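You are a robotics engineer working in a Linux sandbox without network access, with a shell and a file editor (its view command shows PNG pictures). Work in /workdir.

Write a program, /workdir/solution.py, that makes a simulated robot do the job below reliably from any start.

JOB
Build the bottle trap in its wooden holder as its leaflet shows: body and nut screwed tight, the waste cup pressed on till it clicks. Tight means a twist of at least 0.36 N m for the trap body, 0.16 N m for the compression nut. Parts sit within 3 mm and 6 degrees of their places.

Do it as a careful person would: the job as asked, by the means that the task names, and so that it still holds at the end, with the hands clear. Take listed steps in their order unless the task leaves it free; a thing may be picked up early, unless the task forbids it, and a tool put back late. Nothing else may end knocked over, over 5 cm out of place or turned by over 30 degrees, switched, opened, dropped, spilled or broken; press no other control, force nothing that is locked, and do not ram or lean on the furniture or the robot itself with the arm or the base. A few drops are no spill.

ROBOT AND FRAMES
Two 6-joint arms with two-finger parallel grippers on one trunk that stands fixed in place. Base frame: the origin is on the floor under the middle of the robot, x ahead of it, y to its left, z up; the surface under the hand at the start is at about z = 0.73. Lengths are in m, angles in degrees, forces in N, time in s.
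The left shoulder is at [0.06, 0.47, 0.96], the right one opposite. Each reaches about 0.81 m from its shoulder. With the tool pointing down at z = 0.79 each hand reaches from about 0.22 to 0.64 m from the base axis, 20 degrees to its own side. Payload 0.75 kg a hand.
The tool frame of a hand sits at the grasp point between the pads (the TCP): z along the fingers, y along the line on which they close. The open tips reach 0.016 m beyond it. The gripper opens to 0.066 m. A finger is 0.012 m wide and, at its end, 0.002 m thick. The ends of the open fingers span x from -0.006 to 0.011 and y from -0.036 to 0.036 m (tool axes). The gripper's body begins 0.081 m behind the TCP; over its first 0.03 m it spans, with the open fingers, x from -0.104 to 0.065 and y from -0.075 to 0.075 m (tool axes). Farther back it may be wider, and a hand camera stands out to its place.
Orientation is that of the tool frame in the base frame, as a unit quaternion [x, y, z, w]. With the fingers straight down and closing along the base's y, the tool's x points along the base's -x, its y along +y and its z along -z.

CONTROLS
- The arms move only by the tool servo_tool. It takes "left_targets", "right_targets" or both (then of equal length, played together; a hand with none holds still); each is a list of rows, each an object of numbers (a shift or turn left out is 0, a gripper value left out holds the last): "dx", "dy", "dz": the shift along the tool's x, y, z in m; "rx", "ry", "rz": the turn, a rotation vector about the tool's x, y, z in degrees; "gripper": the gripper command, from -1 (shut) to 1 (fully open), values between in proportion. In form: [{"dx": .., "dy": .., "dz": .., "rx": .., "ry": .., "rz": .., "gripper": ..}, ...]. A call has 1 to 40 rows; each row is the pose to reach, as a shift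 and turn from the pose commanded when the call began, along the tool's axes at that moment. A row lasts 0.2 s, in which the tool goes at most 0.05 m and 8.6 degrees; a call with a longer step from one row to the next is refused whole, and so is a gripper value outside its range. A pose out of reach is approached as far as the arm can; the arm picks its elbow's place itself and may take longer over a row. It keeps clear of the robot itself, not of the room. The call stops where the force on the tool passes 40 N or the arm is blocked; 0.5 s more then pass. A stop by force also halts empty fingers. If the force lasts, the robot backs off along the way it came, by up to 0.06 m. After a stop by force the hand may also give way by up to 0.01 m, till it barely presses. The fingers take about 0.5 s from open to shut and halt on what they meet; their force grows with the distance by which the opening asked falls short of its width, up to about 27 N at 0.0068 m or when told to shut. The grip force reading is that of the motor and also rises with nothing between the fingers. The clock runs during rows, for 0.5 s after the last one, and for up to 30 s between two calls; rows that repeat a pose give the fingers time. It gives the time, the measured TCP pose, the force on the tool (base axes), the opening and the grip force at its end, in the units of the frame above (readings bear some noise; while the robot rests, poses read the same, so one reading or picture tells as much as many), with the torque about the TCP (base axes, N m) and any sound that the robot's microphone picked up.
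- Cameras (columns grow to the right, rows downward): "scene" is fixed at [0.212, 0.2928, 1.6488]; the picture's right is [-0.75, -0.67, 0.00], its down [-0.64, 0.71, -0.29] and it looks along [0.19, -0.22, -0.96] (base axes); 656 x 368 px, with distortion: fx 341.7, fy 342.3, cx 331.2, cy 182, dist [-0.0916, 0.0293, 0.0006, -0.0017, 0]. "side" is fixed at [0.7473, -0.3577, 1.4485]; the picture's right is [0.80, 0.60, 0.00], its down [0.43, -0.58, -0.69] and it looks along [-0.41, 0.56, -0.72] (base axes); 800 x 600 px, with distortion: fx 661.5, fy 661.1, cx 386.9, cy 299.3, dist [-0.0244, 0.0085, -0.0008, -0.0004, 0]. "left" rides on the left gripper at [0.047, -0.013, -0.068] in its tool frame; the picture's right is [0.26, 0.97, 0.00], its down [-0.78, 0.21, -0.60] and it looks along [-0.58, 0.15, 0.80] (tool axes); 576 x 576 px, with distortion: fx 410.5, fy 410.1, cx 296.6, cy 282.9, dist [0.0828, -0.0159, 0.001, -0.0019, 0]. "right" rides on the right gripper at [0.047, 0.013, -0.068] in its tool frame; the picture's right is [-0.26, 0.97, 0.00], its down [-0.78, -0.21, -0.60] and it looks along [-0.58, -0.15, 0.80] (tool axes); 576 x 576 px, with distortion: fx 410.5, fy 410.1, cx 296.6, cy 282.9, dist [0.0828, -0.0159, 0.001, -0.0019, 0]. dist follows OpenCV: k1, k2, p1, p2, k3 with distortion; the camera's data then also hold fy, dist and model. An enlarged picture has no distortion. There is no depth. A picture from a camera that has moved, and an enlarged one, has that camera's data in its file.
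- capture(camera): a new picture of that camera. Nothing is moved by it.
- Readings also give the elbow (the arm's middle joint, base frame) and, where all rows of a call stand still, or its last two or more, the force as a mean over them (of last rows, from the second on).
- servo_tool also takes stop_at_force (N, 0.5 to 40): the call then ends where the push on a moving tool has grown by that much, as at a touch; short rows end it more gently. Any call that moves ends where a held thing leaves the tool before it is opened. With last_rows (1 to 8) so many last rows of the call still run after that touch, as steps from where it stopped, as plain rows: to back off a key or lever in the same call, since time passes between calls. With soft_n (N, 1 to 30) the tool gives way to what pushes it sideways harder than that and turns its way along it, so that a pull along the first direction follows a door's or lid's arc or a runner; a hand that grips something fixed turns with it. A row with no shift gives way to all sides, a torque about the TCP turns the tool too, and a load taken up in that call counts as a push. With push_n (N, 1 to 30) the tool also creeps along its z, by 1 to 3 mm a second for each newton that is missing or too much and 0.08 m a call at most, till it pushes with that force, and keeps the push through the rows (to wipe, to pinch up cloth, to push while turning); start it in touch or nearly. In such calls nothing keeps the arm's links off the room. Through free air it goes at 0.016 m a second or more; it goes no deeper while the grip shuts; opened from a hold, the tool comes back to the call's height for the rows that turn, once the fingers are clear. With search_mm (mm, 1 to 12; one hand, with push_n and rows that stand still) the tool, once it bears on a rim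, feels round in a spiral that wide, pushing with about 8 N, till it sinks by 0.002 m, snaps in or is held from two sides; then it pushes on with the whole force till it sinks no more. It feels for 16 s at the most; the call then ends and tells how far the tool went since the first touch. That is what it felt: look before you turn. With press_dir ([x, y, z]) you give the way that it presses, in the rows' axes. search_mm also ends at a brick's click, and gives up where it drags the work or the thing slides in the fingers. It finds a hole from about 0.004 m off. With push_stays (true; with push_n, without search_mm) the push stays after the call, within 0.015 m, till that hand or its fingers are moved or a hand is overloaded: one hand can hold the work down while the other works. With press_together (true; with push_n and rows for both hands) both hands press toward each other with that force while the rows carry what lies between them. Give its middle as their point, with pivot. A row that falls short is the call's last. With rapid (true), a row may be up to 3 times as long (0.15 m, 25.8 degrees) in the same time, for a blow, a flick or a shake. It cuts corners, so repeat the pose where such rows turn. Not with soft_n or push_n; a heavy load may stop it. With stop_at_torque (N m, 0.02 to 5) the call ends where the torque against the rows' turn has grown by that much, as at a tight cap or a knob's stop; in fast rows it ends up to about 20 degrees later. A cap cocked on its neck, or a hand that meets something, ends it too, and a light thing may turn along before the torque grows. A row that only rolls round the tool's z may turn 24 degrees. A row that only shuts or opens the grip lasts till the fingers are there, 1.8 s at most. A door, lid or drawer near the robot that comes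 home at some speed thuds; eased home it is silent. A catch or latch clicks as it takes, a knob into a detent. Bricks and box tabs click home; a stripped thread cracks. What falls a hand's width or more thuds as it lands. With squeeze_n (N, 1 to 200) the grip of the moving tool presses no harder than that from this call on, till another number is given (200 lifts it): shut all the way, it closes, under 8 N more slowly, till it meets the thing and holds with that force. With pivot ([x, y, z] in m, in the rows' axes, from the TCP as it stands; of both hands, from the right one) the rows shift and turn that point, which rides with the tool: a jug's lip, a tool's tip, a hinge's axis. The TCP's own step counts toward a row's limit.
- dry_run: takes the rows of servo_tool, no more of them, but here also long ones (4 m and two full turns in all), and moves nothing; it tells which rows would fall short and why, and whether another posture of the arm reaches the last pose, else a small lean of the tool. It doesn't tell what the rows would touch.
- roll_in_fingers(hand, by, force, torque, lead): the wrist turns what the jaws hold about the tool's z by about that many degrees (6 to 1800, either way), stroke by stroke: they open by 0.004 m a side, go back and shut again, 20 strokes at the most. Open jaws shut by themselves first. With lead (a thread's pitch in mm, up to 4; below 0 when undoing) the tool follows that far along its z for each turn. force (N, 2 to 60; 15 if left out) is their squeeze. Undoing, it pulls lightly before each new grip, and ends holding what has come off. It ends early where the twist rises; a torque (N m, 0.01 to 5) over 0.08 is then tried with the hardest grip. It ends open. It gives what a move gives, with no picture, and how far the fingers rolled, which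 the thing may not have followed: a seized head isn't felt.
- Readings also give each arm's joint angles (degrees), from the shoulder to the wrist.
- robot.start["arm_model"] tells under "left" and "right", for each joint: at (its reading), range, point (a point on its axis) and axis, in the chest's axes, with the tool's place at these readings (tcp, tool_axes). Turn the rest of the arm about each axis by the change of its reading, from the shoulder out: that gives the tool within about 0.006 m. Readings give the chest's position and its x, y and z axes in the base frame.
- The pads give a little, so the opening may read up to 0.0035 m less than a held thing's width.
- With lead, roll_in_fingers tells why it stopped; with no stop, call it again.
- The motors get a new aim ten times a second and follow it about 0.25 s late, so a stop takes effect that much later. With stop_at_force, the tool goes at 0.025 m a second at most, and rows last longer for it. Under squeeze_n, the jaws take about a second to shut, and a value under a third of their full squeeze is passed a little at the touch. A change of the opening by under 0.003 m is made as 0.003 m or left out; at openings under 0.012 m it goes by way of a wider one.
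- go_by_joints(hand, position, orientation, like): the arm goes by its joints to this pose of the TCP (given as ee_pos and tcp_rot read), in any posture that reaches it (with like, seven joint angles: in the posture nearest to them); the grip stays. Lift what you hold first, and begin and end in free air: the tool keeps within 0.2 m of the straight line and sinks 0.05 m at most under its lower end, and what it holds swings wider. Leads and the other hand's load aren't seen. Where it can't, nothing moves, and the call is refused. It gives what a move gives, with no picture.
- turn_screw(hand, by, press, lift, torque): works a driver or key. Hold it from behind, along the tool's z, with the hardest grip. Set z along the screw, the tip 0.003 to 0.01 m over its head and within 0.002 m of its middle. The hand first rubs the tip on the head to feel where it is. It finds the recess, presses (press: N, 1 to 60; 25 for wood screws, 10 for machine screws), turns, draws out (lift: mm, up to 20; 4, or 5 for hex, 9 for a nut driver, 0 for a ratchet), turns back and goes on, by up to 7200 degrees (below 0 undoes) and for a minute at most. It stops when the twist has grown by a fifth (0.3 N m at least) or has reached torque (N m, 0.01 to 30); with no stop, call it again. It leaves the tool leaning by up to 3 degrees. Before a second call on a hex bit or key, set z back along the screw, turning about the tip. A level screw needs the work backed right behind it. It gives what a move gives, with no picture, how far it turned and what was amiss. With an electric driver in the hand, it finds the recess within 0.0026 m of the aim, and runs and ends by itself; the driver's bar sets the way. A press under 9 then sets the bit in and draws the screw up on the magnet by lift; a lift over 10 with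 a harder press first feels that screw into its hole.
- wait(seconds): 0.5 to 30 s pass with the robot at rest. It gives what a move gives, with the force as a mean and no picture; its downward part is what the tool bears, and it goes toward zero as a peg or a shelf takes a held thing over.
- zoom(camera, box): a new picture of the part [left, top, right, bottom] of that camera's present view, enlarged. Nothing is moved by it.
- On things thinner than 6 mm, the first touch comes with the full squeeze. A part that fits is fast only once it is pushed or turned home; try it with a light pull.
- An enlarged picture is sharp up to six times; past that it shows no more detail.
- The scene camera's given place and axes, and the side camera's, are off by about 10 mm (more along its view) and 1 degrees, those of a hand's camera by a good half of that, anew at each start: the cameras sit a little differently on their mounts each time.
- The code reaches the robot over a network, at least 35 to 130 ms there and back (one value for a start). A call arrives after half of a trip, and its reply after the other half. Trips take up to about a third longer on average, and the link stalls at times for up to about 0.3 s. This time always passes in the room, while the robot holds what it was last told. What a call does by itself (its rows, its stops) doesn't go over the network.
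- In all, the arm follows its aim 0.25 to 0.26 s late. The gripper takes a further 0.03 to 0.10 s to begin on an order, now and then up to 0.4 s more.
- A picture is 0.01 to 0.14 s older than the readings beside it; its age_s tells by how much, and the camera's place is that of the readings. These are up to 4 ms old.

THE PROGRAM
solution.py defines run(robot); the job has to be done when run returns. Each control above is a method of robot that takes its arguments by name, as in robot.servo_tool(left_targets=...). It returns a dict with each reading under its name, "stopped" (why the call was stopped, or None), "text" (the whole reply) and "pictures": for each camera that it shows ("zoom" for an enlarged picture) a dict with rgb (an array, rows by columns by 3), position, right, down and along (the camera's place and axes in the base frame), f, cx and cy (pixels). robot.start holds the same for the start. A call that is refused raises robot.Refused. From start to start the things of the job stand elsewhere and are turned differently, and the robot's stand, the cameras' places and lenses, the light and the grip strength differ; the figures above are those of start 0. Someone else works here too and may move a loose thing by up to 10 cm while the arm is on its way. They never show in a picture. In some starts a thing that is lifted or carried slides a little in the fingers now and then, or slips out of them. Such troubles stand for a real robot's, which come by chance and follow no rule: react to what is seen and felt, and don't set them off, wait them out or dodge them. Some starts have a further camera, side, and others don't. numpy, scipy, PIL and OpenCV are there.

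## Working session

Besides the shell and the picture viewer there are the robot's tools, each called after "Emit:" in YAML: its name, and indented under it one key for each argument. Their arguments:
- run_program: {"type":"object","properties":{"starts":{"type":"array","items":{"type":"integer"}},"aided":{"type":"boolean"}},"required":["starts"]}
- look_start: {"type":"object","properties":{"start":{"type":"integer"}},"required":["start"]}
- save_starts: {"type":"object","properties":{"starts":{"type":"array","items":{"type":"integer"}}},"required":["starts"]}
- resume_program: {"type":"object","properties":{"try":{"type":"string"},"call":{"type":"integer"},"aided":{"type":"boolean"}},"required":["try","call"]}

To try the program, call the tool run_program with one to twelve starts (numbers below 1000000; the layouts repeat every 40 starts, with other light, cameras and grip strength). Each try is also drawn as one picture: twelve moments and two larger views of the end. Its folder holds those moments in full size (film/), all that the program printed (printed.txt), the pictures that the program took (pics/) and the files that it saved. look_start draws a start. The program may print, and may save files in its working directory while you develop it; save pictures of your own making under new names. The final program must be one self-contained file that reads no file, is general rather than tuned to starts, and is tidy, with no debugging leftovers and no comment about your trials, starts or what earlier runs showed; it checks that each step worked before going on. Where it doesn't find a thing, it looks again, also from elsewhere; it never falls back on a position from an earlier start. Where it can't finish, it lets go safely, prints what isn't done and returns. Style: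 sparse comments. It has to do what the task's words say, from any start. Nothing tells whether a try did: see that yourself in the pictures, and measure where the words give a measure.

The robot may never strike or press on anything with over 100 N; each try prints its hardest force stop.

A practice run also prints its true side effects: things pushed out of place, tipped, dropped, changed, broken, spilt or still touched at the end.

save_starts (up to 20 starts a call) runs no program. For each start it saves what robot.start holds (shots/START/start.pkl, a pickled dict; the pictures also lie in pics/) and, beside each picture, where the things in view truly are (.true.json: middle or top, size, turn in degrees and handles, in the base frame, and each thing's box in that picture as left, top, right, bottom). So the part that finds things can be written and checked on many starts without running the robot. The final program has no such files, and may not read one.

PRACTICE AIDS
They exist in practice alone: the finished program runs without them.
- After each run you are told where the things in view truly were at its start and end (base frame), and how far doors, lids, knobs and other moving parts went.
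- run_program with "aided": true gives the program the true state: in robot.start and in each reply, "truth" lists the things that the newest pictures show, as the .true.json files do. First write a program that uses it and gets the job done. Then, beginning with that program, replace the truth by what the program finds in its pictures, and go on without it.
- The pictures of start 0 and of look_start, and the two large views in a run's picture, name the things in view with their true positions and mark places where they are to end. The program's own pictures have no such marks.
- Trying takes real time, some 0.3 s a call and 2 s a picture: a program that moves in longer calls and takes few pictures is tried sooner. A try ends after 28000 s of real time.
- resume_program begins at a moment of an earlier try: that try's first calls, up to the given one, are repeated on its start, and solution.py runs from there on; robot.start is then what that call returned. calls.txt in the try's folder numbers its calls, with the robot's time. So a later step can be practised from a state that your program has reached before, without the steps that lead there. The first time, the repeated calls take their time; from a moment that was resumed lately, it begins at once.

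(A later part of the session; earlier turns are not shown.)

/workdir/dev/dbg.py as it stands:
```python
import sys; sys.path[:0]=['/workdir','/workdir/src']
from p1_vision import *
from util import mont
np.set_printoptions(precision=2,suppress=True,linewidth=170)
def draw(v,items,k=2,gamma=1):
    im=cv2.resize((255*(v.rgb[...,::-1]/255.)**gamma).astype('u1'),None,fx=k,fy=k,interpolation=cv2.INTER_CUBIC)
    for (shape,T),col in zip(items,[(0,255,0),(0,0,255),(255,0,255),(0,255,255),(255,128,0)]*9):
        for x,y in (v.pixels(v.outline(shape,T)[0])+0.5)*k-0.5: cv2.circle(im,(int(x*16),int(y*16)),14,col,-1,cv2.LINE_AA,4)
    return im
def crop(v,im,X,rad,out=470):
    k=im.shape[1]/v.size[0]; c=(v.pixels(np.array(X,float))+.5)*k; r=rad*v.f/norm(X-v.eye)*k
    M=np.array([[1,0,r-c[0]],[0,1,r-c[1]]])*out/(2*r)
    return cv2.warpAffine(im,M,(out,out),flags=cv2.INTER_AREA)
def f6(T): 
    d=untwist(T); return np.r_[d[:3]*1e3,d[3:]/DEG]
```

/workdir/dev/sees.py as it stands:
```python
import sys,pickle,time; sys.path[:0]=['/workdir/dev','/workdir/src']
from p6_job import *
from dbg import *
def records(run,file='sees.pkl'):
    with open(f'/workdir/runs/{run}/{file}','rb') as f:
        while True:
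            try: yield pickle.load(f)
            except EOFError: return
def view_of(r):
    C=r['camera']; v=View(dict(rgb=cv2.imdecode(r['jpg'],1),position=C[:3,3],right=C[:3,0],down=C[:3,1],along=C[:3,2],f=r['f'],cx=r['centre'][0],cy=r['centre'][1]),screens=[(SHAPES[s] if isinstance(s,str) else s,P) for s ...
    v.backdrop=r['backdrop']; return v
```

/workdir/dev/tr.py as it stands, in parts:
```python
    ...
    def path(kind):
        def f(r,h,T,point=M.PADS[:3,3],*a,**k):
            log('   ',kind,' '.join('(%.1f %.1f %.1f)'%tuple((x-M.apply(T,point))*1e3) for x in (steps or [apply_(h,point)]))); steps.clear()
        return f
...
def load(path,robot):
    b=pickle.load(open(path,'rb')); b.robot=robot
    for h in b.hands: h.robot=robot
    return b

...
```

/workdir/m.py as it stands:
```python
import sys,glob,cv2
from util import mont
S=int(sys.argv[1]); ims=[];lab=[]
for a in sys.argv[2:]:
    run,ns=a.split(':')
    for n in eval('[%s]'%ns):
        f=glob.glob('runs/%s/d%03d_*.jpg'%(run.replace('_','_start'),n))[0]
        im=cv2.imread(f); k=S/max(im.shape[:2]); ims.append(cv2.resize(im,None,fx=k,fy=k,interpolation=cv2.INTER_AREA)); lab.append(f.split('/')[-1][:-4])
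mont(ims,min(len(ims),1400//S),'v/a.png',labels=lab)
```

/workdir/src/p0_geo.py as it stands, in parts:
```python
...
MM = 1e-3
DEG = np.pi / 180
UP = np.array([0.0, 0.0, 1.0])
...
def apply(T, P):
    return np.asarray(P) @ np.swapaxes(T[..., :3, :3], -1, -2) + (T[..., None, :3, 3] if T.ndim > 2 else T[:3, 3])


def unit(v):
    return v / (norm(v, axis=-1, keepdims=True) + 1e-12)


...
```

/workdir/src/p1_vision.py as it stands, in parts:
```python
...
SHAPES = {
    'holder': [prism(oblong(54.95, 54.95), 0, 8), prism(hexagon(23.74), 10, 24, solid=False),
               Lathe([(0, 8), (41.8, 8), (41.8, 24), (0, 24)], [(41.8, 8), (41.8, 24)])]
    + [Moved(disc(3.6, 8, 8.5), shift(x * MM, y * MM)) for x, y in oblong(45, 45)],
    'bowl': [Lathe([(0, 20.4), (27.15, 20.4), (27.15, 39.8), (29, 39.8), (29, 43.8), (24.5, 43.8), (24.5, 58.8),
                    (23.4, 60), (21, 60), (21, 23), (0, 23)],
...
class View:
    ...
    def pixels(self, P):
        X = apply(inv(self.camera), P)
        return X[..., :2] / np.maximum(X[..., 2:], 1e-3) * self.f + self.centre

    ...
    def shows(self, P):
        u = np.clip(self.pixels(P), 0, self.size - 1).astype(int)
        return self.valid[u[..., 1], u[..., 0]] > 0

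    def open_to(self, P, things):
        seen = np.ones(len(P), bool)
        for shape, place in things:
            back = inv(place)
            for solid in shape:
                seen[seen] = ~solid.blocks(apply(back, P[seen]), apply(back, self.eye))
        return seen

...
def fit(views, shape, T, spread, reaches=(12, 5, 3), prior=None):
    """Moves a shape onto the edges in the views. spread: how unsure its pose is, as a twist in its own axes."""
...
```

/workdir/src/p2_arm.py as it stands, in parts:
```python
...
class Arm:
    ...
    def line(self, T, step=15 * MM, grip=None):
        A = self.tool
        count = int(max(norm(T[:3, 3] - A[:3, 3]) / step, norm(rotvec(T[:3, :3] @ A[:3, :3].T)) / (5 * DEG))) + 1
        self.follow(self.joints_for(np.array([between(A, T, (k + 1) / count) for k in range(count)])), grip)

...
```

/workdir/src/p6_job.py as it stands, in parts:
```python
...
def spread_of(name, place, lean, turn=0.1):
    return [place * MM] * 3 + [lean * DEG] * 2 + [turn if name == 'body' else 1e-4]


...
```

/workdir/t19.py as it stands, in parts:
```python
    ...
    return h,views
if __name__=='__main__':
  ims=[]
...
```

View /workdir/v/a.png

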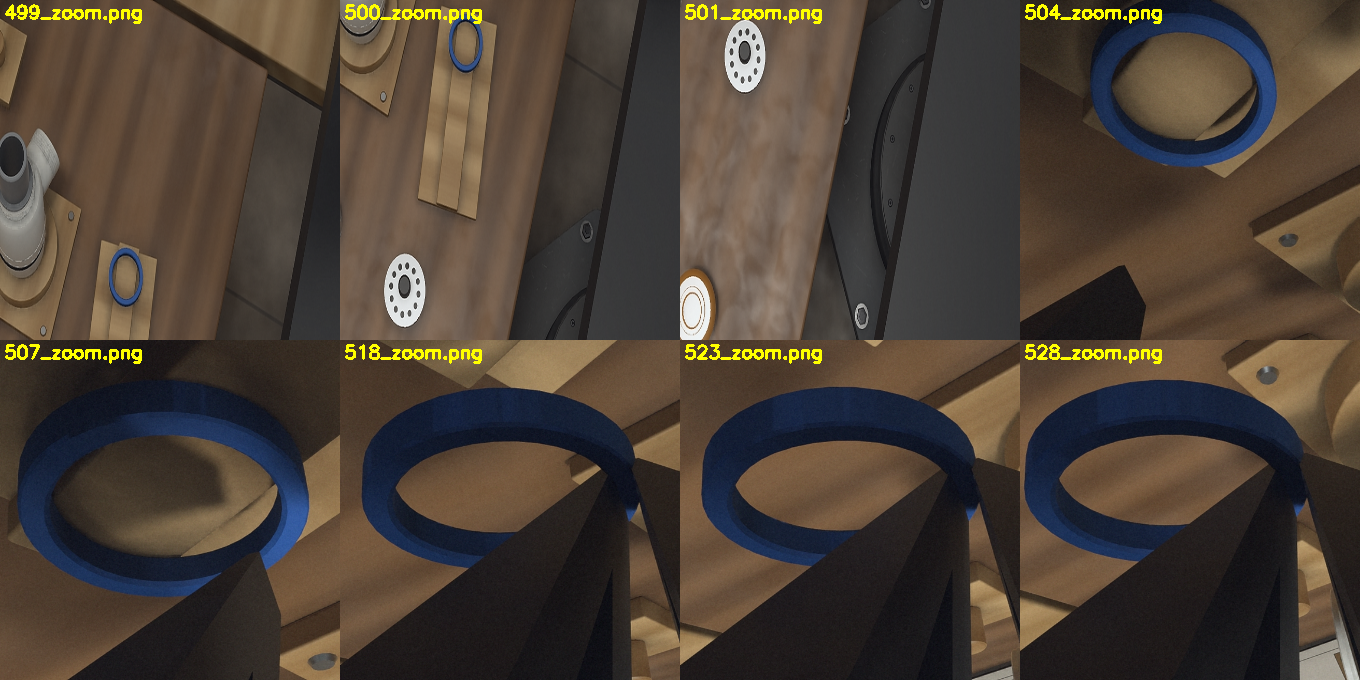

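```bash
cd /workdir; cat > dev/plot.py <<'E'
import cv2,numpy as np
def panel(pts,xr,yr,size=(1400,200),title='',grid=None):
    W,H=size; im=np.full((H,W,3),255,np.uint8)
    X=lambda x:int((x-xr[0])/(xr[1]-xr[0])*W); Y=lambda y:int(H-(y-yr[0])/(yr[1]-yr[0])*H)
    g=grid or (yr[1]-yr[0])/8
    for y in np.arange(np.ceil(yr[0]/g)*g,yr[1],g):
        cv2.line(im,(0,Y(y)),(W,Y(y)),(120,)*3 if abs(y)<1e-9 else (225,)*3); cv2.putText(im,'%.2g'%round(y,6),(2,Y(y)-2),0,.35,(0,0,0))
    for x,y,c,*m in pts:
        if m and m[0]: cv2.drawMarker(im,(X(x),Y(y)),c,cv2.MARKER_TILTED_CROSS,6)
        else: cv2.circle(im,(X(x),Y(y)),2,c,-1)
    cv2.putText(im,title+' x:%.2g..%.2g'%tuple(xr),(40,14),0,.5,(0,0,0)); cv2.rectangle(im,(0,0),(W-1,H-1),(0,0,0))
    return im
E
cat > t23.py <<'E'
import pickle,numpy as np,cv2
from dev.plot import panel
D=pickle.load(open('v/moves_all.pkl','rb')); DEG=np.pi/180
free=[d for d in D if d['by'][0]=='follow' and (d['by'][1]=='go' or d['by'][2] in('take','release','pick','insert') or d['by'][2:4]==['steer','settle'])]
ims=[]
for j in range(6):
    P=[]
    for k,d in enumerate(free):
        A=np.vstack([d['a0'],d['aims']])[:,j]; s=np.diff(A); s=s[np.abs(s)>1e-7]
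        if abs(d['dq'][j])<0.15*DEG or not len(s): continue
        w=np.sign(s[-1])
        if np.sign(d['dq'][j])!=w: continue
        r=(d['lead'][j]-(d['band'][int(w>0),j]))/DEG
        P.append((k,r,((0,0,255) if w>0 else (255,0,0)) if d['side']=='right' else ((0,160,255) if w>0 else (200,200,0)),abs(d['dq'][j])>1.0*DEG))
    im=panel(P,(0,len(free)),(-.8,.8),(1400,180),'j%d'%j,0.2)
    for k in range(1,len(free)):
        if free[k]['n']!=free[k-1]['n']: im[:,int(k/len(free)*1400)]=0
    ims.append(im)
cv2.imwrite('v/a.png',np.vstack(ims))
E
python t23.py
```

```text
(no output)
```

View /workdir/v/a.png

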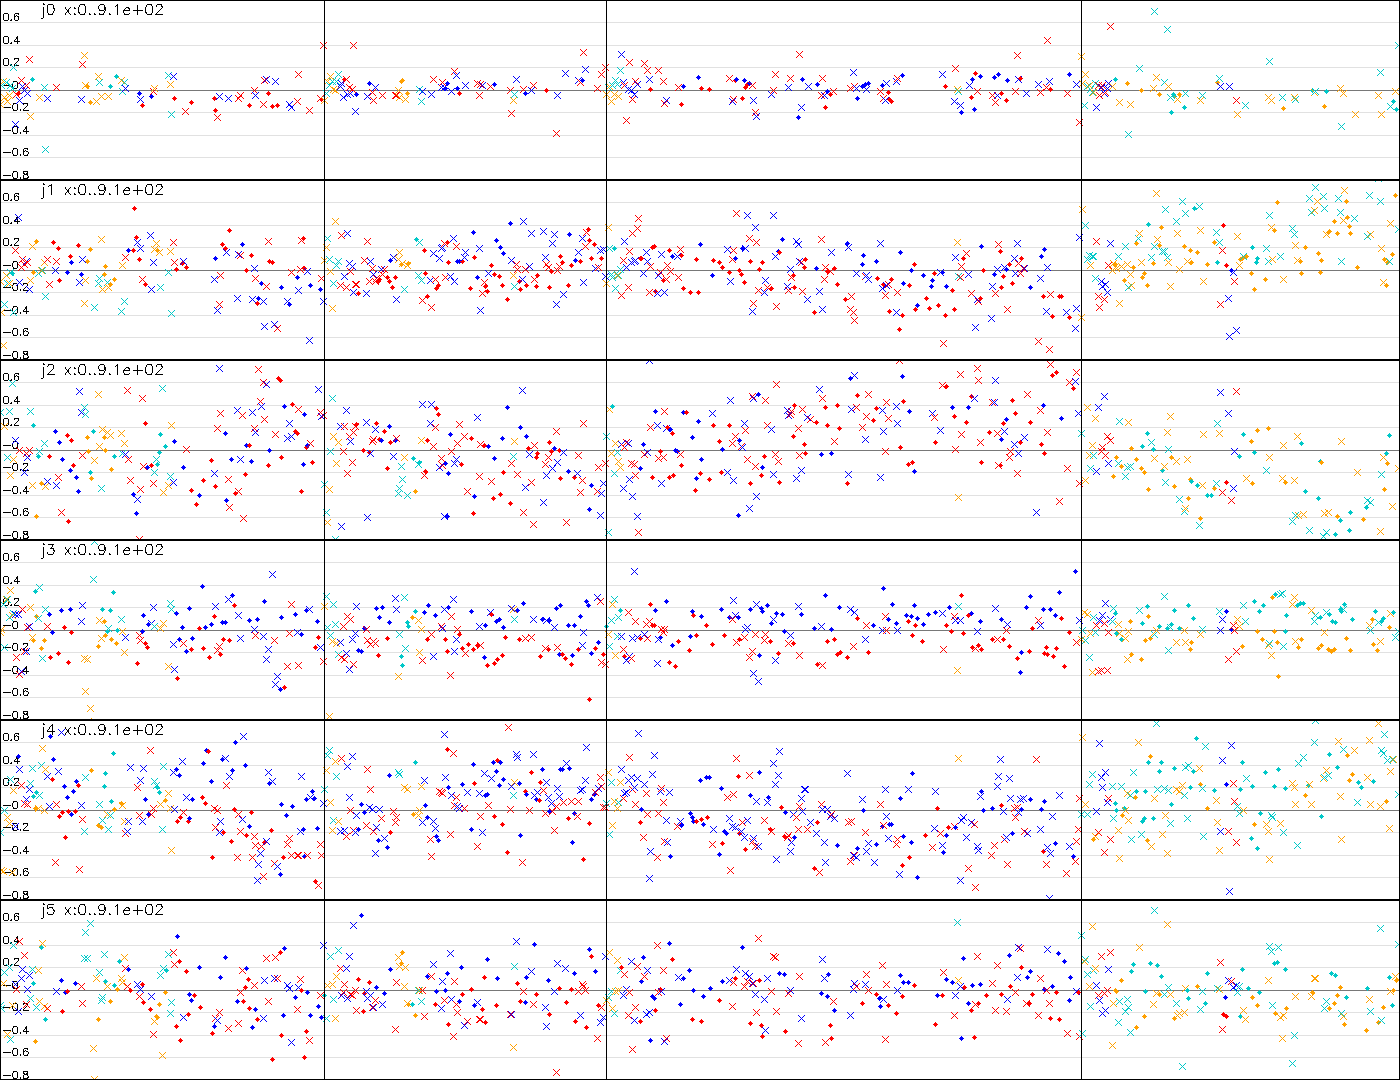

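```bash
cd /workdir; cat > t24.py <<'E'
import pickle,numpy as np,cv2
from dev.plot import panel
D=pickle.load(open('v/moves_all.pkl','rb')); DEG=np.pi/180
ims=[[] for _ in range(6)]
for k,d in enumerate(D):
    if not(d['by'][0]=='follow' and (d['by'][1]=='go' or d['by'][2] in('take','release','pick','insert'))): continue
    r=np.zeros(6); ok=True
    for j in range(6):
        A=np.vstack([d['a0'],d['aims']])[:,j]; s=np.diff(A); s=s[np.abs(s)>1e-7]
        if abs(d['dq'][j])<0.15*DEG or not len(s):
            if j in(1,2): ok=False
            continue
        w=np.sign(s[-1]); r[j]=d['lead'][j]-d['band'][int(w>0),j]
    if not ok: continue
    x=d['J']@r
    for j in range(6): ims[j].append((k,x[j]*(1e3 if j<3 else 1/DEG),(0,0,255) if d['side']=='right' else (255,0,0)))
out=[]
for j in range(6):
    im=panel(ims[j],(0,len(D)),(-4,4) if j<3 else(-1,1),(1400,170),'xyzXYZ'[j],1 if j<3 else .25)
    for k in range(1,len(D)):
        if D[k]['n']!=D[k-1]['n']: im[:,int(k/len(D)*1400)]=0
    out.append(im)
cv2.imwrite('v/a.png',np.vstack(out))
E
python t24.py
```

```text
(no output)
```

View /workdir/v/a.png

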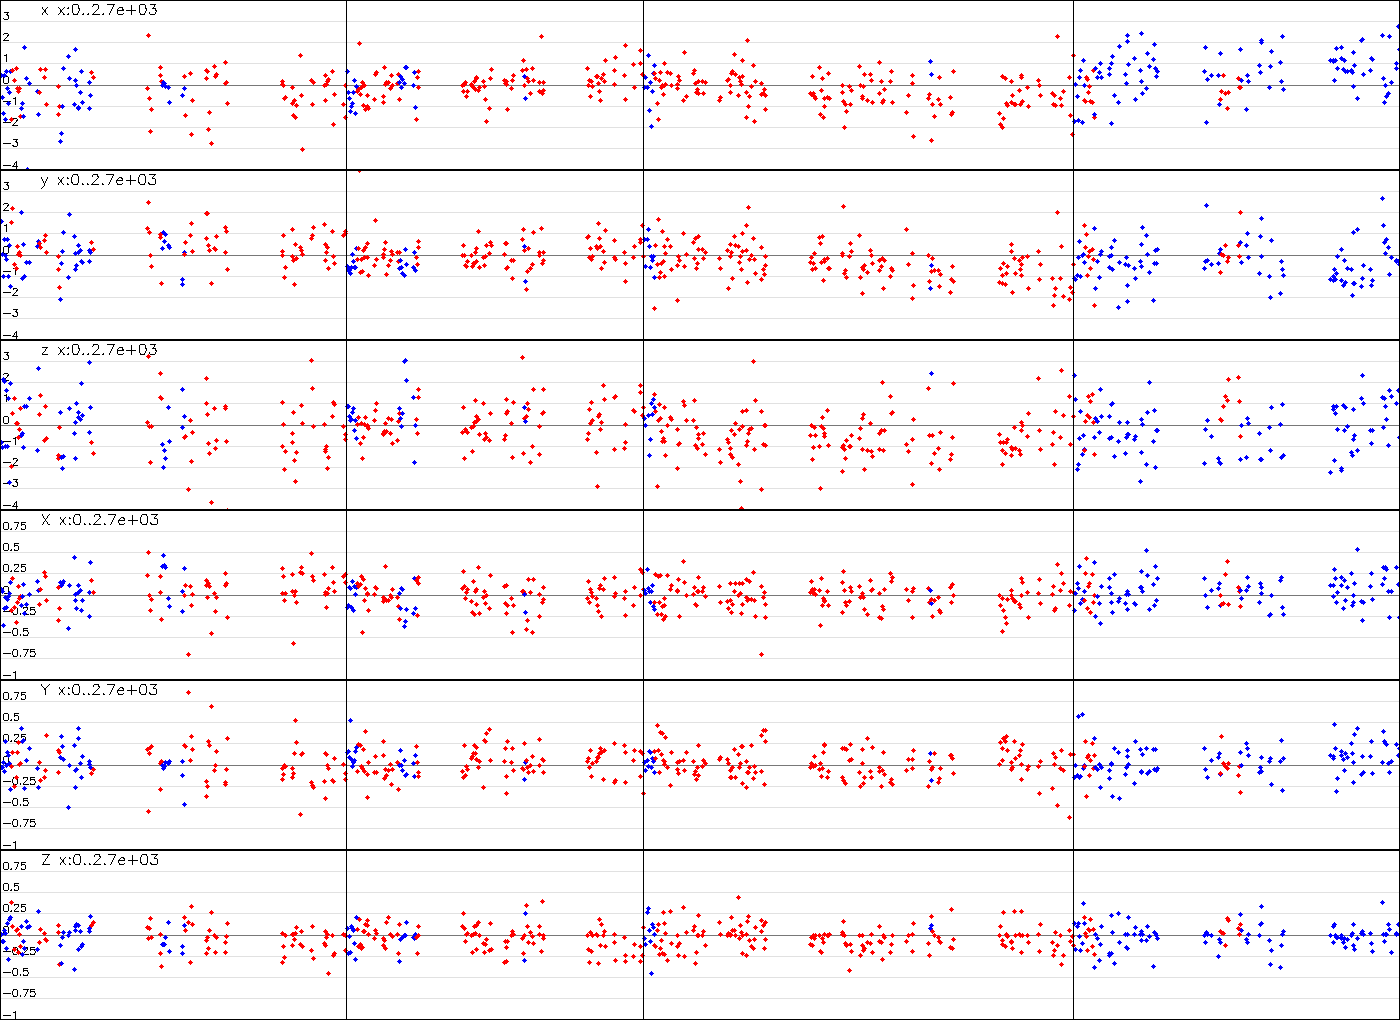

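```bash
cd /workdir; grep -h " nut " runs/056_start{3,6,7,8}/log.txt | grep see | cut -c1-150 | awk '{print NR": "$0}' | head -60; grep -n "nut" runs/056_start8/log.txt | grep see | head -30 | cut -c1-140
```

```text
1:   see spot nut d [-0.5  0.3  1.3  0.1 -0.4  0. ] at [ 710.8 -244.4  731.4] lean 0.2 0.73 369 sh 0.81 #57 tone 0.40 -0.21
2:   see spot nut d [ 0.4 -0.1 -0.8 -0.1  0.3  0. ] at [ 711.2 -244.5  730.7] lean 0.3 0.66 534 sh 0.96 #58 tone 0.27 -0.22
3:   see check_load nut d [-0.6  0.5  0.3  0.   0.6  0. ] at [ 711.7 -244.1  776. ] lean 0.4 0.61 539 sh 0.97 #59 tone 0.21 -0.22
4:   see check_load nut d [ 0.1 -0.  -0.   0.  -0.1  0. ] at [519.  -54.9 911.2] lean 0.0 0.63 538 sh 0.97 #60 tone 0.38 -0.23
5:   see inspect nut d [ 0.6  0.3 -0.1 -0.   0.3 -0. ] at [519.9 -53.7 860.6] lean 0.5 0.75 330 sh 0.70 #61 tone 0.49 -0.23
6:   see spot nut d [-0.1  0.3 -0.2 -0.3  0.1  0. ] at [519.8 -53.3 860.4] lean 0.4 0.77 285 sh 0.53 #63 tone 0.21 -0.23
7:   see spot nut d [-0.   0.3 -0.1  2.8 -0.8  0. ] at [519.6 -52.9 860.3] lean 2.9 0.67 340 sh 0.61 #64 tone -0.12 -0.23
8:   see inspect nut d [-0.2 -0.4  0.2  0.1 -0.5 -0. ] at [519.9 -53.6 855.4] lean 0.5 0.69 317 sh 0.70 #65 tone 0.31 -0.23
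9:   see spot nut d [ 0.  -0.3 -0.3  0.  -0.3 -0. ] at [519.9 -53.2 855.1] lean 0.3 0.72 304 sh 0.56 #67 tone 0.31 -0.24
10:   see spot nut d [-0.   0.5 -0.5 -0.4  2.1  0. ] at [520.2 -53.6 854.6] lean 2.1 0.67 336 sh 0.60 #68 tone -0.19 -0.24
11:   see inspect nut d [-0.4 -0.8  1.1 -1.1  1.8  0. ] at [519.7 -53.2 855.6] lean 2.1 0.68 309 sh 0.69 #69 tone 0.39 -0.23
12:   see spot nut d [ 0.1 -0.2  0.8 -0.5 -0.7  0. ] at [326.4  32.8 730.9] lean 0.8 0.67 493 sh 1.00 #50 tone 0.02 -0.24
13:   see spot nut d [ 0.1 -0.2 -0.1  0.1  0.5 -0. ] at [326.3  32.9 730.8] lean 0.5 0.69 564 sh 1.00 #51 tone -0.05 -0.23
14:   see check_load nut d [ 0.7  0.4  0.   0.2  0.4 -0. ] at [327.5  35.3 778.4] lean 0.7 0.67 559 sh 1.00 #52 tone 0.05 -0.28
15:   see check_load nut d [ 0.1 -0.2  0.1 -0.9 -2.1  0.2] at [418.4 -94.4 912.1] lean 2.6 0.62 561 sh 1.00 #53 tone -0.17 -0.24
16:   see inspect nut d [ 1.  -0.5 -0.4 -1.5 -1.   0. ] at [418.7 -93.9 860.5] lean 1.5 0.74 328 sh 0.71 #54 tone -0.09 -0.24
17:   see spot nut d [ 0.1 -0.  -0.4  0.9 -0.3 -0. ] at [418.2 -94.3 860.1] lean 1.0 0.73 393 sh 0.69 #56 tone -0.20 -0.23
18:   see spot nut d [ 0.   0.3  0.3  1.5 -0.4  0. ] at [418.4 -94.4 860.4] lean 1.6 0.74 375 sh 0.67 #57 tone -0.20 -0.24
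19:   see inspect nut d [-0.9 -0.8  0.3  0.3  1.7  0. ] at [418.2 -93.6 855.7] lean 1.7 0.74 319 sh 0.69 #58 tone 0.11 -0.24
20:   see spot nut d [-0.5  0.7 -0.2  0.9  0.3  0. ] at [418.7 -93.8 855.6] lean 0.9 0.69 386 sh 0.68 #60 tone -0.12 -0.25
21:   see spot nut d [-0.   0.4 -0.2  1.4  0.4  0. ] at [418.7 -93.9 855.3] lean 1.5 0.71 379 sh 0.67 #61 tone -0.25 -0.25
22:   see inspect nut d [-0.4  0.1  0.1  1.   0.8  0. ] at [418.3 -93.7 855.4] lean 1.3 0.70 319 sh 0.69 #62 tone -0.08 -0.26
23:   see spot nut d [ 0.2 -0.1  0.6 -0.1  0.  -0. ] at [540.6 -79.6 730.7] lean 0.3 0.76 437 sh 0.94 #1 tone 0.50 -0.26
24:   see spot nut d [-0.4  0.   0.  -0.1  0.2 -0. ] at [540.3 -79.4 730.7] lean 0.3 0.73 548 sh 0.98 #2 tone 0.39 -0.26
25:   see check_load nut d [ 0.3 -0.7  0.1 -0.3  0.3 -0. ] at [540.3 -79.4 776.3] lean 0.5 0.68 516 sh 0.92 #3 tone 0.18 -0.26
26:   see spot nut d [ 0.9 -0.6  0.1 -1.   0.4 -0. ] at [ 300.5 -354.2  730.4] lean 0.7 0.67 397 sh 1.00 #114 tone 0.41 -0.22
27:   see spot nut d [-0.1 -0.2 -0.3  0.5  0.2 -0. ] at [ 300.4 -354.4  730.1] lean 0.5 0.72 567 sh 1.00 #115 tone 0.31 -0.22
28:   see check_load nut d [-0.1  0.   0.3  0.4  0.  -0. ] at [ 300.  -354.1  776.8] lean 0.8 0.67 548 sh 0.98 #116 tone 0.30 -0.24
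29:   see check_load nut d [-0.2 -0.  -0.1 -0.7  1.2 -0. ] at [ 427.5 -112.6  912.9] lean 1.3 0.62 554 sh 0.99 #117 tone -0.17 -0.28
30:   see inspect nut d [ 1.7 -0.7 -0.7 -2.8 -1.  -0. ] at [ 427.3 -113.8  859.8] lean 2.9 0.82 268 sh 0.71 #118 tone 0.00 -0.27
31:   see spot nut d [ 0.6 -0.5  0.1 -0.6 -0.8 -0. ] at [ 426.9 -114.4  859.8] lean 1.0 0.71 344 sh 0.60 #120 tone -0.19 -0.31
32:   see spot nut d [ 0.4 -0.5  0.2 -0.9 -1.2 -0. ] at [ 426.9 -114.2  860. ] lean 1.5 0.70 317 sh 0.56 #121 tone -0.29 -0.31
33:   see inspect nut d [0.1 0.5 0.5 1.7 0.1 0. ] at [ 427.5 -114.2  855.5] lean 1.8 0.76 282 sh 0.63 #122 tone 0.10 -0.26
34:   see inspect nut d [-0.3  0.6  0.2  1.7  1.   0. ] at [ 427.3 -114.3  855.7] lean 2.0 0.75 325 sh 0.69 #124 tone -0.03 -0.25
35:   see spot nut d [-0.4  0.6 -0.7 -0.5  1.2  0. ] at [ 427.3 -114.5  854.9] lean 1.3 0.70 382 sh 0.67 #126 tone -0.18 -0.31
36:   see spot nut d [-0.8 -0.4  0.3  0.2  1.2 -0. ] at [ 427.  -114.6  855.2] lean 1.2 0.74 366 sh 0.65 #127 tone -0.22 -0.31
37:   see inspect nut d [-0.2  0.3 -0.2 -0.1  1.4 -0. ] at [ 427.4 -114.5  854.9] lean 1.4 0.73 312 sh 0.69 #128 tone -0.17 -0.29
38:   see spot nut d [-0.9  0.2  0.1  1.1  1.1  0. ] at [ 427.3 -114.1  855. ] lean 1.6 0.71 381 sh 0.67 #130 tone -0.15 -0.30
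39:   see spot nut d [-0.4  0.2 -0.1  0.9  1.1  0. ] at [ 427.3 -114.4  854.9] lean 1.4 0.72 359 sh 0.64 #131 tone -0.28 -0.27
40:   see inspect nut d [-0.1  0.6  0.6  1.4  1.2 -0. ] at [ 427.7 -114.3  855.5] lean 1.9 0.75 313 sh 0.68 #132 tone 0.07 -0.26
41:   see spot nut d [ 0.3  0.4  1.   0.  -0.2 -0. ] at [ 405.1 -114.1  731.2] lean 0.2 0.73 416 sh 0.89 #55 tone 0.47 -0.31
42:   see spot nut d [-0.1  0.2 -0.   0.5  0.2  0. ] at [ 405.  -114.   731.1] lean 0.5 0.65 549 sh 0.99 #56 tone 0.34 -0.31
43:   see check_load nut d [-1.5  0.1  0.5 -0.1 -0.1  0. ] at [ 403.7 -113.9  777.1] lean 0.2 0.56 510 sh 0.92 #57 tone 0.26 -0.30
44:   see check_load nut d [ 0.  -0.  -0.5  0.6  0.4 -0. ] at [443.4  71.9 910.5] lean 0.8 0.61 510 sh 0.92 #58 tone 0.35 -0.33
45:   see inspect nut d [ 0.6  0.7 -0.1  0.6  0.1  0. ] at [444.4  69.4 860.5] lean 0.6 0.69 346 sh 0.71 #59 tone 0.55 -0.33
46:   see spot nut d [-0.5  0.2  0.   0.3 -0.6 -0. ] at [444.2  68.9 860.5] lean 0.7 0.74 385 sh 0.68 #61 tone 0.14 -0.31
47:   see spot nut d [ 0.7  0.3  0.1  0.7 -0.8  0. ] at [444.3  69.4 860.6] lean 1.1 0.75 361 sh 0.65 #62 tone 0.03 -0.30
48:   see inspect nut d [-2.5  3.2 -0.2  7.9  5.7 -0.1] at [448.3  70.1 855.4] lean 9.7 0.66 255 sh 0.57 #63 tone 0.18 -0.32
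49:   see inspect nut d [ 2.6 -3.5  1.4 -7.1 -5.2  0.4] at [443.9  68.9 856. ] lean 0.9 0.68 309 sh 0.69 #65 tone 0.12 -0.32
50:   see spot nut d [-0.2  0.7 -0.6  0.2  0.4 -0. ] at [444.2  68.8 855.4] lean 0.4 0.68 376 sh 0.67 #67 tone 0.16 -0.31
51:   see spot nut d [-0.1  0.   0.3 -0.1  0.6 -0. ] at [444.2  68.8 855.7] lean 0.6 0.68 359 sh 0.64 #68 tone -0.05 -0.30
52:   see inspect nut d [-0.5 -0.3 -0.2 -0.6  1.   0. ] at [444.1  69.1 855.4] lean 1.2 0.67 312 sh 0.69 #69 tone 0.14 -0.32
53:   see spot nut d [-0.4 -0.1  0.1  0.   0.7 -0. ] at [444.2  69.1 855.4] lean 0.7 0.65 375 sh 0.66 #71 tone 0.17 -0.32
54:   see spot nut d [-0.7  0.2 -0.   0.1  1.1  0. ] at [444.6  69.3 855.4] lean 1.1 0.67 362 sh 0.65 #72 tone 0.18 -0.32
55:   see inspect nut d [-0.4  0.1  0.3  0.5  1.8 -0. ] at [444.6  69.3 855.7] lean 1.9 0.73 313 sh 0.69 #73 tone 0.11 -0.32
191:  see spot nut d [ 0.3  0.4  1.   0.  -0.2 -0. ] at [ 405.1 -114.1  731.2] lean 0.2 0.73 416 sh 0.89 #55 tone 0.47 -0.31
192:  see spot nut d [-0.1  0.2 -0.   0.5  0.2  0. ] at [ 405.  -114.   731.1] lean 0.5 0.65 549 sh 0.99 #56 tone 0.34 -0.31
197:  see check_load nut d [-1.5  0.1  0.5 -0.1 -0.1  0. ] at [ 403.7 -113.9  777.1] lean 0.2 0.56 510 sh 0.92 #57 tone 0.26 -0.30
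200:  see check_load nut d [ 0.  -0.  -0.5  0.6  0.4 -0. ] at [443.4  71.9 910.5] lean 0.8 0.61 510 sh 0.92 #58 tone 0.35 -0.33
207:  see inspect nut d [ 0.6  0.7 -0.1  0.6  0.1  0. ] at [444.4  69.4 860.5] lean 0.6 0.69 346 sh 0.71 #59 tone 0.55 -0.33
212:  see spot nut d [-0.5  0.2  0.   0.3 -0.6 -0. ] at [444.2  68.9 860.5] lean 0.7 0.74 385 sh 0.68 #61 tone 0.14 -0.31
213:  see spot nut d [ 0.7  0.3  0.1  0.7 -0.8  0. ] at [444.3  69.4 860.6] lean 1.1 0.75 361 sh 0.65 #62 tone 0.03 -0.30
232:  see inspect nut d [-2.5  3.2 -0.2  7.9  5.7 -0.1] at [448.3  70.1 855.4] lean 9.7 0.66 255 sh 0.57 #63 tone 0.18 -0.32
239:  see inspect nut d [ 2.6 -3.5  1.4 -7.1 -5.2  0.4] at [443.9  68.9 856. ] lean 0.9 0.68 309 sh 0.69 #65 tone 0.12 -0.32
244:  see spot nut d [-0.2  0.7 -0.6  0.2  0.4 -0. ] at [444.2  68.8 855.4] lean 0.4 0.68 376 sh 0.67 #67 tone 0.16 -0.31
245:  see spot nut d [-0.1  0.   0.3 -0.1  0.6 -0. ] at [444.2  68.8 855.7] lean 0.6 0.68 359 sh 0.64 #68 tone -0.05 -0.30
252:  see inspect nut d [-0.5 -0.3 -0.2 -0.6  1.   0. ] at [444.1  69.1 855.4] lean 1.2 0.67 312 sh 0.69 #69 tone 0.14 -0.32
257:  see spot nut d [-0.4 -0.1  0.1  0.   0.7 -0. ] at [444.2  69.1 855.4] lean 0.7 0.65 375 sh 0.66 #71 tone 0.17 -0.32
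258:  see spot nut d [-0.7  0.2 -0.   0.1  1.1  0. ] at [444.6  69.3 855.4] lean 1.1 0.67 362 sh 0.65 #72 tone 0.18 -0.32
265:  see inspect nut d [-0.4  0.1  0.3  0.5  1.8 -0. ] at [444.6  69.3 855.7] lean 1.9 0.73 313 sh 0.69 #73 tone 0.11 -0.32
```

```bash
cd /workdir; cat > t25.py <<'E'
import sys; sys.path[:0]=['dev','src']
from sees import *
import glob
def accum(name,runs,refit=True,maxn=28,K=12):
    shape=SHAPES[name]; L=shape[0]
    rs=np.arange(0,L.radius/MM+3,0.15); zs=np.arange(L.bottom/MM-3,L.top/MM+3,0.15 if L.top<0.045 else 0.3)
    acc=np.zeros((len(zs),len(rs))); cnt=acc+1e-6
    recs=[r for run in runs for r in records(run) if r['name']==name and r['T'] is not None]
    recs=recs[::max(1,len(recs)//maxn)]; sc=[]
    for r in recs:
        v=view_of(r); T=r['T']
        if refit:
            f=fit([v],shape,T,spread_of(name,2,3),(6,4,3)); T=f.pose; sc.append(f.score)
        t=v.tones; gx,gy=cv2.Sobel(t,-1,1,0)/8,cv2.Sobel(t,-1,0,1)/8
        R,Z=np.meshgrid(rs*MM,zs*MM)
        # nearest outline point for visibility
        O=np.vstack([np.linspace(a,b,max(2,int(norm(b-a)/(0.5*MM)))) for a,b in zip(L.outline,np.roll(L.outline,-1,0))])
        from scipy.spatial import cKDTree
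        dist,idx=cKDTree(O).query(np.c_[R.ravel(),Z.ravel()]); near=dist<2.2*MM
        for a in np.arange(24)*np.pi/12+0.1:
            e=np.array([np.cos(a),np.sin(a),0]); PO=apply(T,O[:,:1]*e+O[:,1:]*UP)
            vis=v.open_to(PO,[(shape,T)]+v.screens)&v.shows(PO)
            m=near&vis[idx]
            if not m.any(): continue
            P=apply(T,R.ravel()[m,None]*e+Z.ravel()[m,None]*UP); u=v.pixels(P).astype(np.float32)
            tg=unit(v.pixels(P+1e-4*T[:3,:3]@np.array([-e[1],e[0],0]))-u)
            g=[cv2.remap(G,u[None,:,0],u[None,:,1],cv2.INTER_LINEAR)[0] for G in(gx,gy)]
            s=norm(g[0]*-tg[:,1:]+g[1]*tg[:,:1],axis=1)
            acc.ravel()[m]+=s**2/(s**2+0.02**2); cnt.ravel()[m]+=1
    im=acc/(cnt+5); k=4 if L.top<0.045 else 3
    out=cv2.applyColorMap(np.uint8(np.clip(im/0.8,0,1)*255),cv2.COLORMAP_TURBO); out[cnt<1]=0
    fy=k*(zs[1]-zs[0])/0.15 if L.top<0.045 else k
    out=cv2.resize(out,None,fx=k,fy=k,interpolation=cv2.INTER_NEAREST)[::-1].copy(); H=out.shape[0]
    px=lambda r,z:(int((r/0.15+.5)*k),int(H-((z-zs[0])/(zs[1]-zs[0])+.5)*k))
    cv2.polylines(out,[np.array([px(*p) for p in L.outline/MM])],True,(255,255,255),1)
    for p in L.rings/MM: cv2.circle(out,px(*p),5,(255,0,255),1)
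    for r in range(0,int(rs[-1]),2): cv2.putText(out,str(r),(px(r,0)[0]-5,H-3),0,.35,(255,255,255))
    for z in range(0,int(zs[-1]),2 if L.top<0.045 else 4): cv2.putText(out,str(z),(0,px(0,z)[1]+3),0,.35,(255,255,255))
    # peaks
    mx=cv2.dilate(im,np.ones((7,7))); pk=[(round(rs[j],2),round(zs[i],2),round(im[i,j],2)) for i,j in zip(*np.where((im==mx)&(im>0.25)))]
    print(name,len(recs),'score %.3f'%np.mean(sc),[tuple(map(float,p)) for p in pk])
    return out
if __name__=='__main__':
    runs=[d.split('/')[1] for d in glob.glob('runs/%s*/sees.pkl'%sys.argv[1])]
    ims=[accum(n,runs) for n in sys.argv[2:]]; H=max(i.shape[0] for i in ims)
    cv2.imwrite('v/a.png',np.hstack([np.pad(i,((H-i.shape[0],0),(0,10),(0,0))) for i in ims]))
E
time python t25.py 056 nut cup; python m.py 460 056_8:57,58,59,62,63,65; cp v/a.png v/b.png; python t25.py 056 nut cup >/dev/null
```

```text
nut 55 score 0.697 [(26.4, -0.15, 0.77), (21.45, 1.2, 0.77), (24.0, 3.45, 0.27), (23.85, 4.2, 0.27), (23.4, 5.25, 0.27), (23.4, 6.3, 0.27), (24.0, 7.05, 0.31), (22.5, 8.4, 0.28), (23.4, 8.55, 0.3), (23.7, 11.1, 0.3), (27.0, 12.0, 0.25), (22.8, 13.05, 0.29), (27.0, 13.05, 0.25), (23.85, 13.5, 0.29), (21.9, 14.55, 0.3), (23.85, 15.0, 0.36), (23.1, 15.6, 0.3), (21.75, 17.25, 0.39), (21.6, 18.3, 0.51), (20.7, 18.6, 0.51), (18.0, 19.8, 0.52), (18.6, 19.95, 0.36), (26.4, 20.7, 0.79), (16.65, 21.0, 0.82), (26.55, 21.75, 0.76), (18.45, 22.5, 0.27), (16.65, 23.7, 0.84), (26.4, 23.85, 0.87)]
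cup 28 score 0.814 [(20.7, -1.8, 0.3), (16.95, -0.9, 0.39), (21.6, -0.6, 0.3), (15.6, -0.15, 0.43), (19.5, -0.0, 0.83), (14.55, 1.65, 0.44), (15.9, 1.8, 0.5), (17.7, 2.55, 0.36), (15.3, 2.85, 0.51), (17.4, 3.3, 0.36), (14.7, 4.65, 0.49), (16.65, 5.7, 0.35), (13.95, 6.15, 0.53), (16.5, 7.8, 0.38), (14.85, 9.0, 0.42), (15.75, 9.15, 0.42), (13.95, 10.35, 0.45), (17.7, 12.45, 0.27), (19.65, 13.35, 0.28), (14.85, 14.1, 0.48), (14.1, 14.85, 0.52), (15.0, 15.6, 0.53), (10.95, 16.2, 0.52), (16.8, 16.35, 0.44), (16.2, 16.65, 0.45), (11.85, 19.05, 0.72), (27.9, 20.85, 0.77), (22.5, 21.3, 0.26), (24.9, 23.1, 0.82), (27.75, 26.85, 0.26), (29.85, 28.5, 0.27), (27.45, 29.4, 0.28), (25.5, 29.55, 0.26), (24.3, 30.75, 0.25), (25.95, 30.9, 0.26), (27.45, 30.9, 0.29), (25.35, 33.0, 0.27), (26.85, 34.65, 0.43), (29.85, 36.9, 0.6), (27.45, 37.35, 0.56), (28.95, 37.65, 0.63), (24.9, 37.95, 0.88), (25.95, 39.0, 0.86), (30.0, 39.0, 0.93)]
real	0m11.445s
user	0m10.934s
sys	0m0.179s
```

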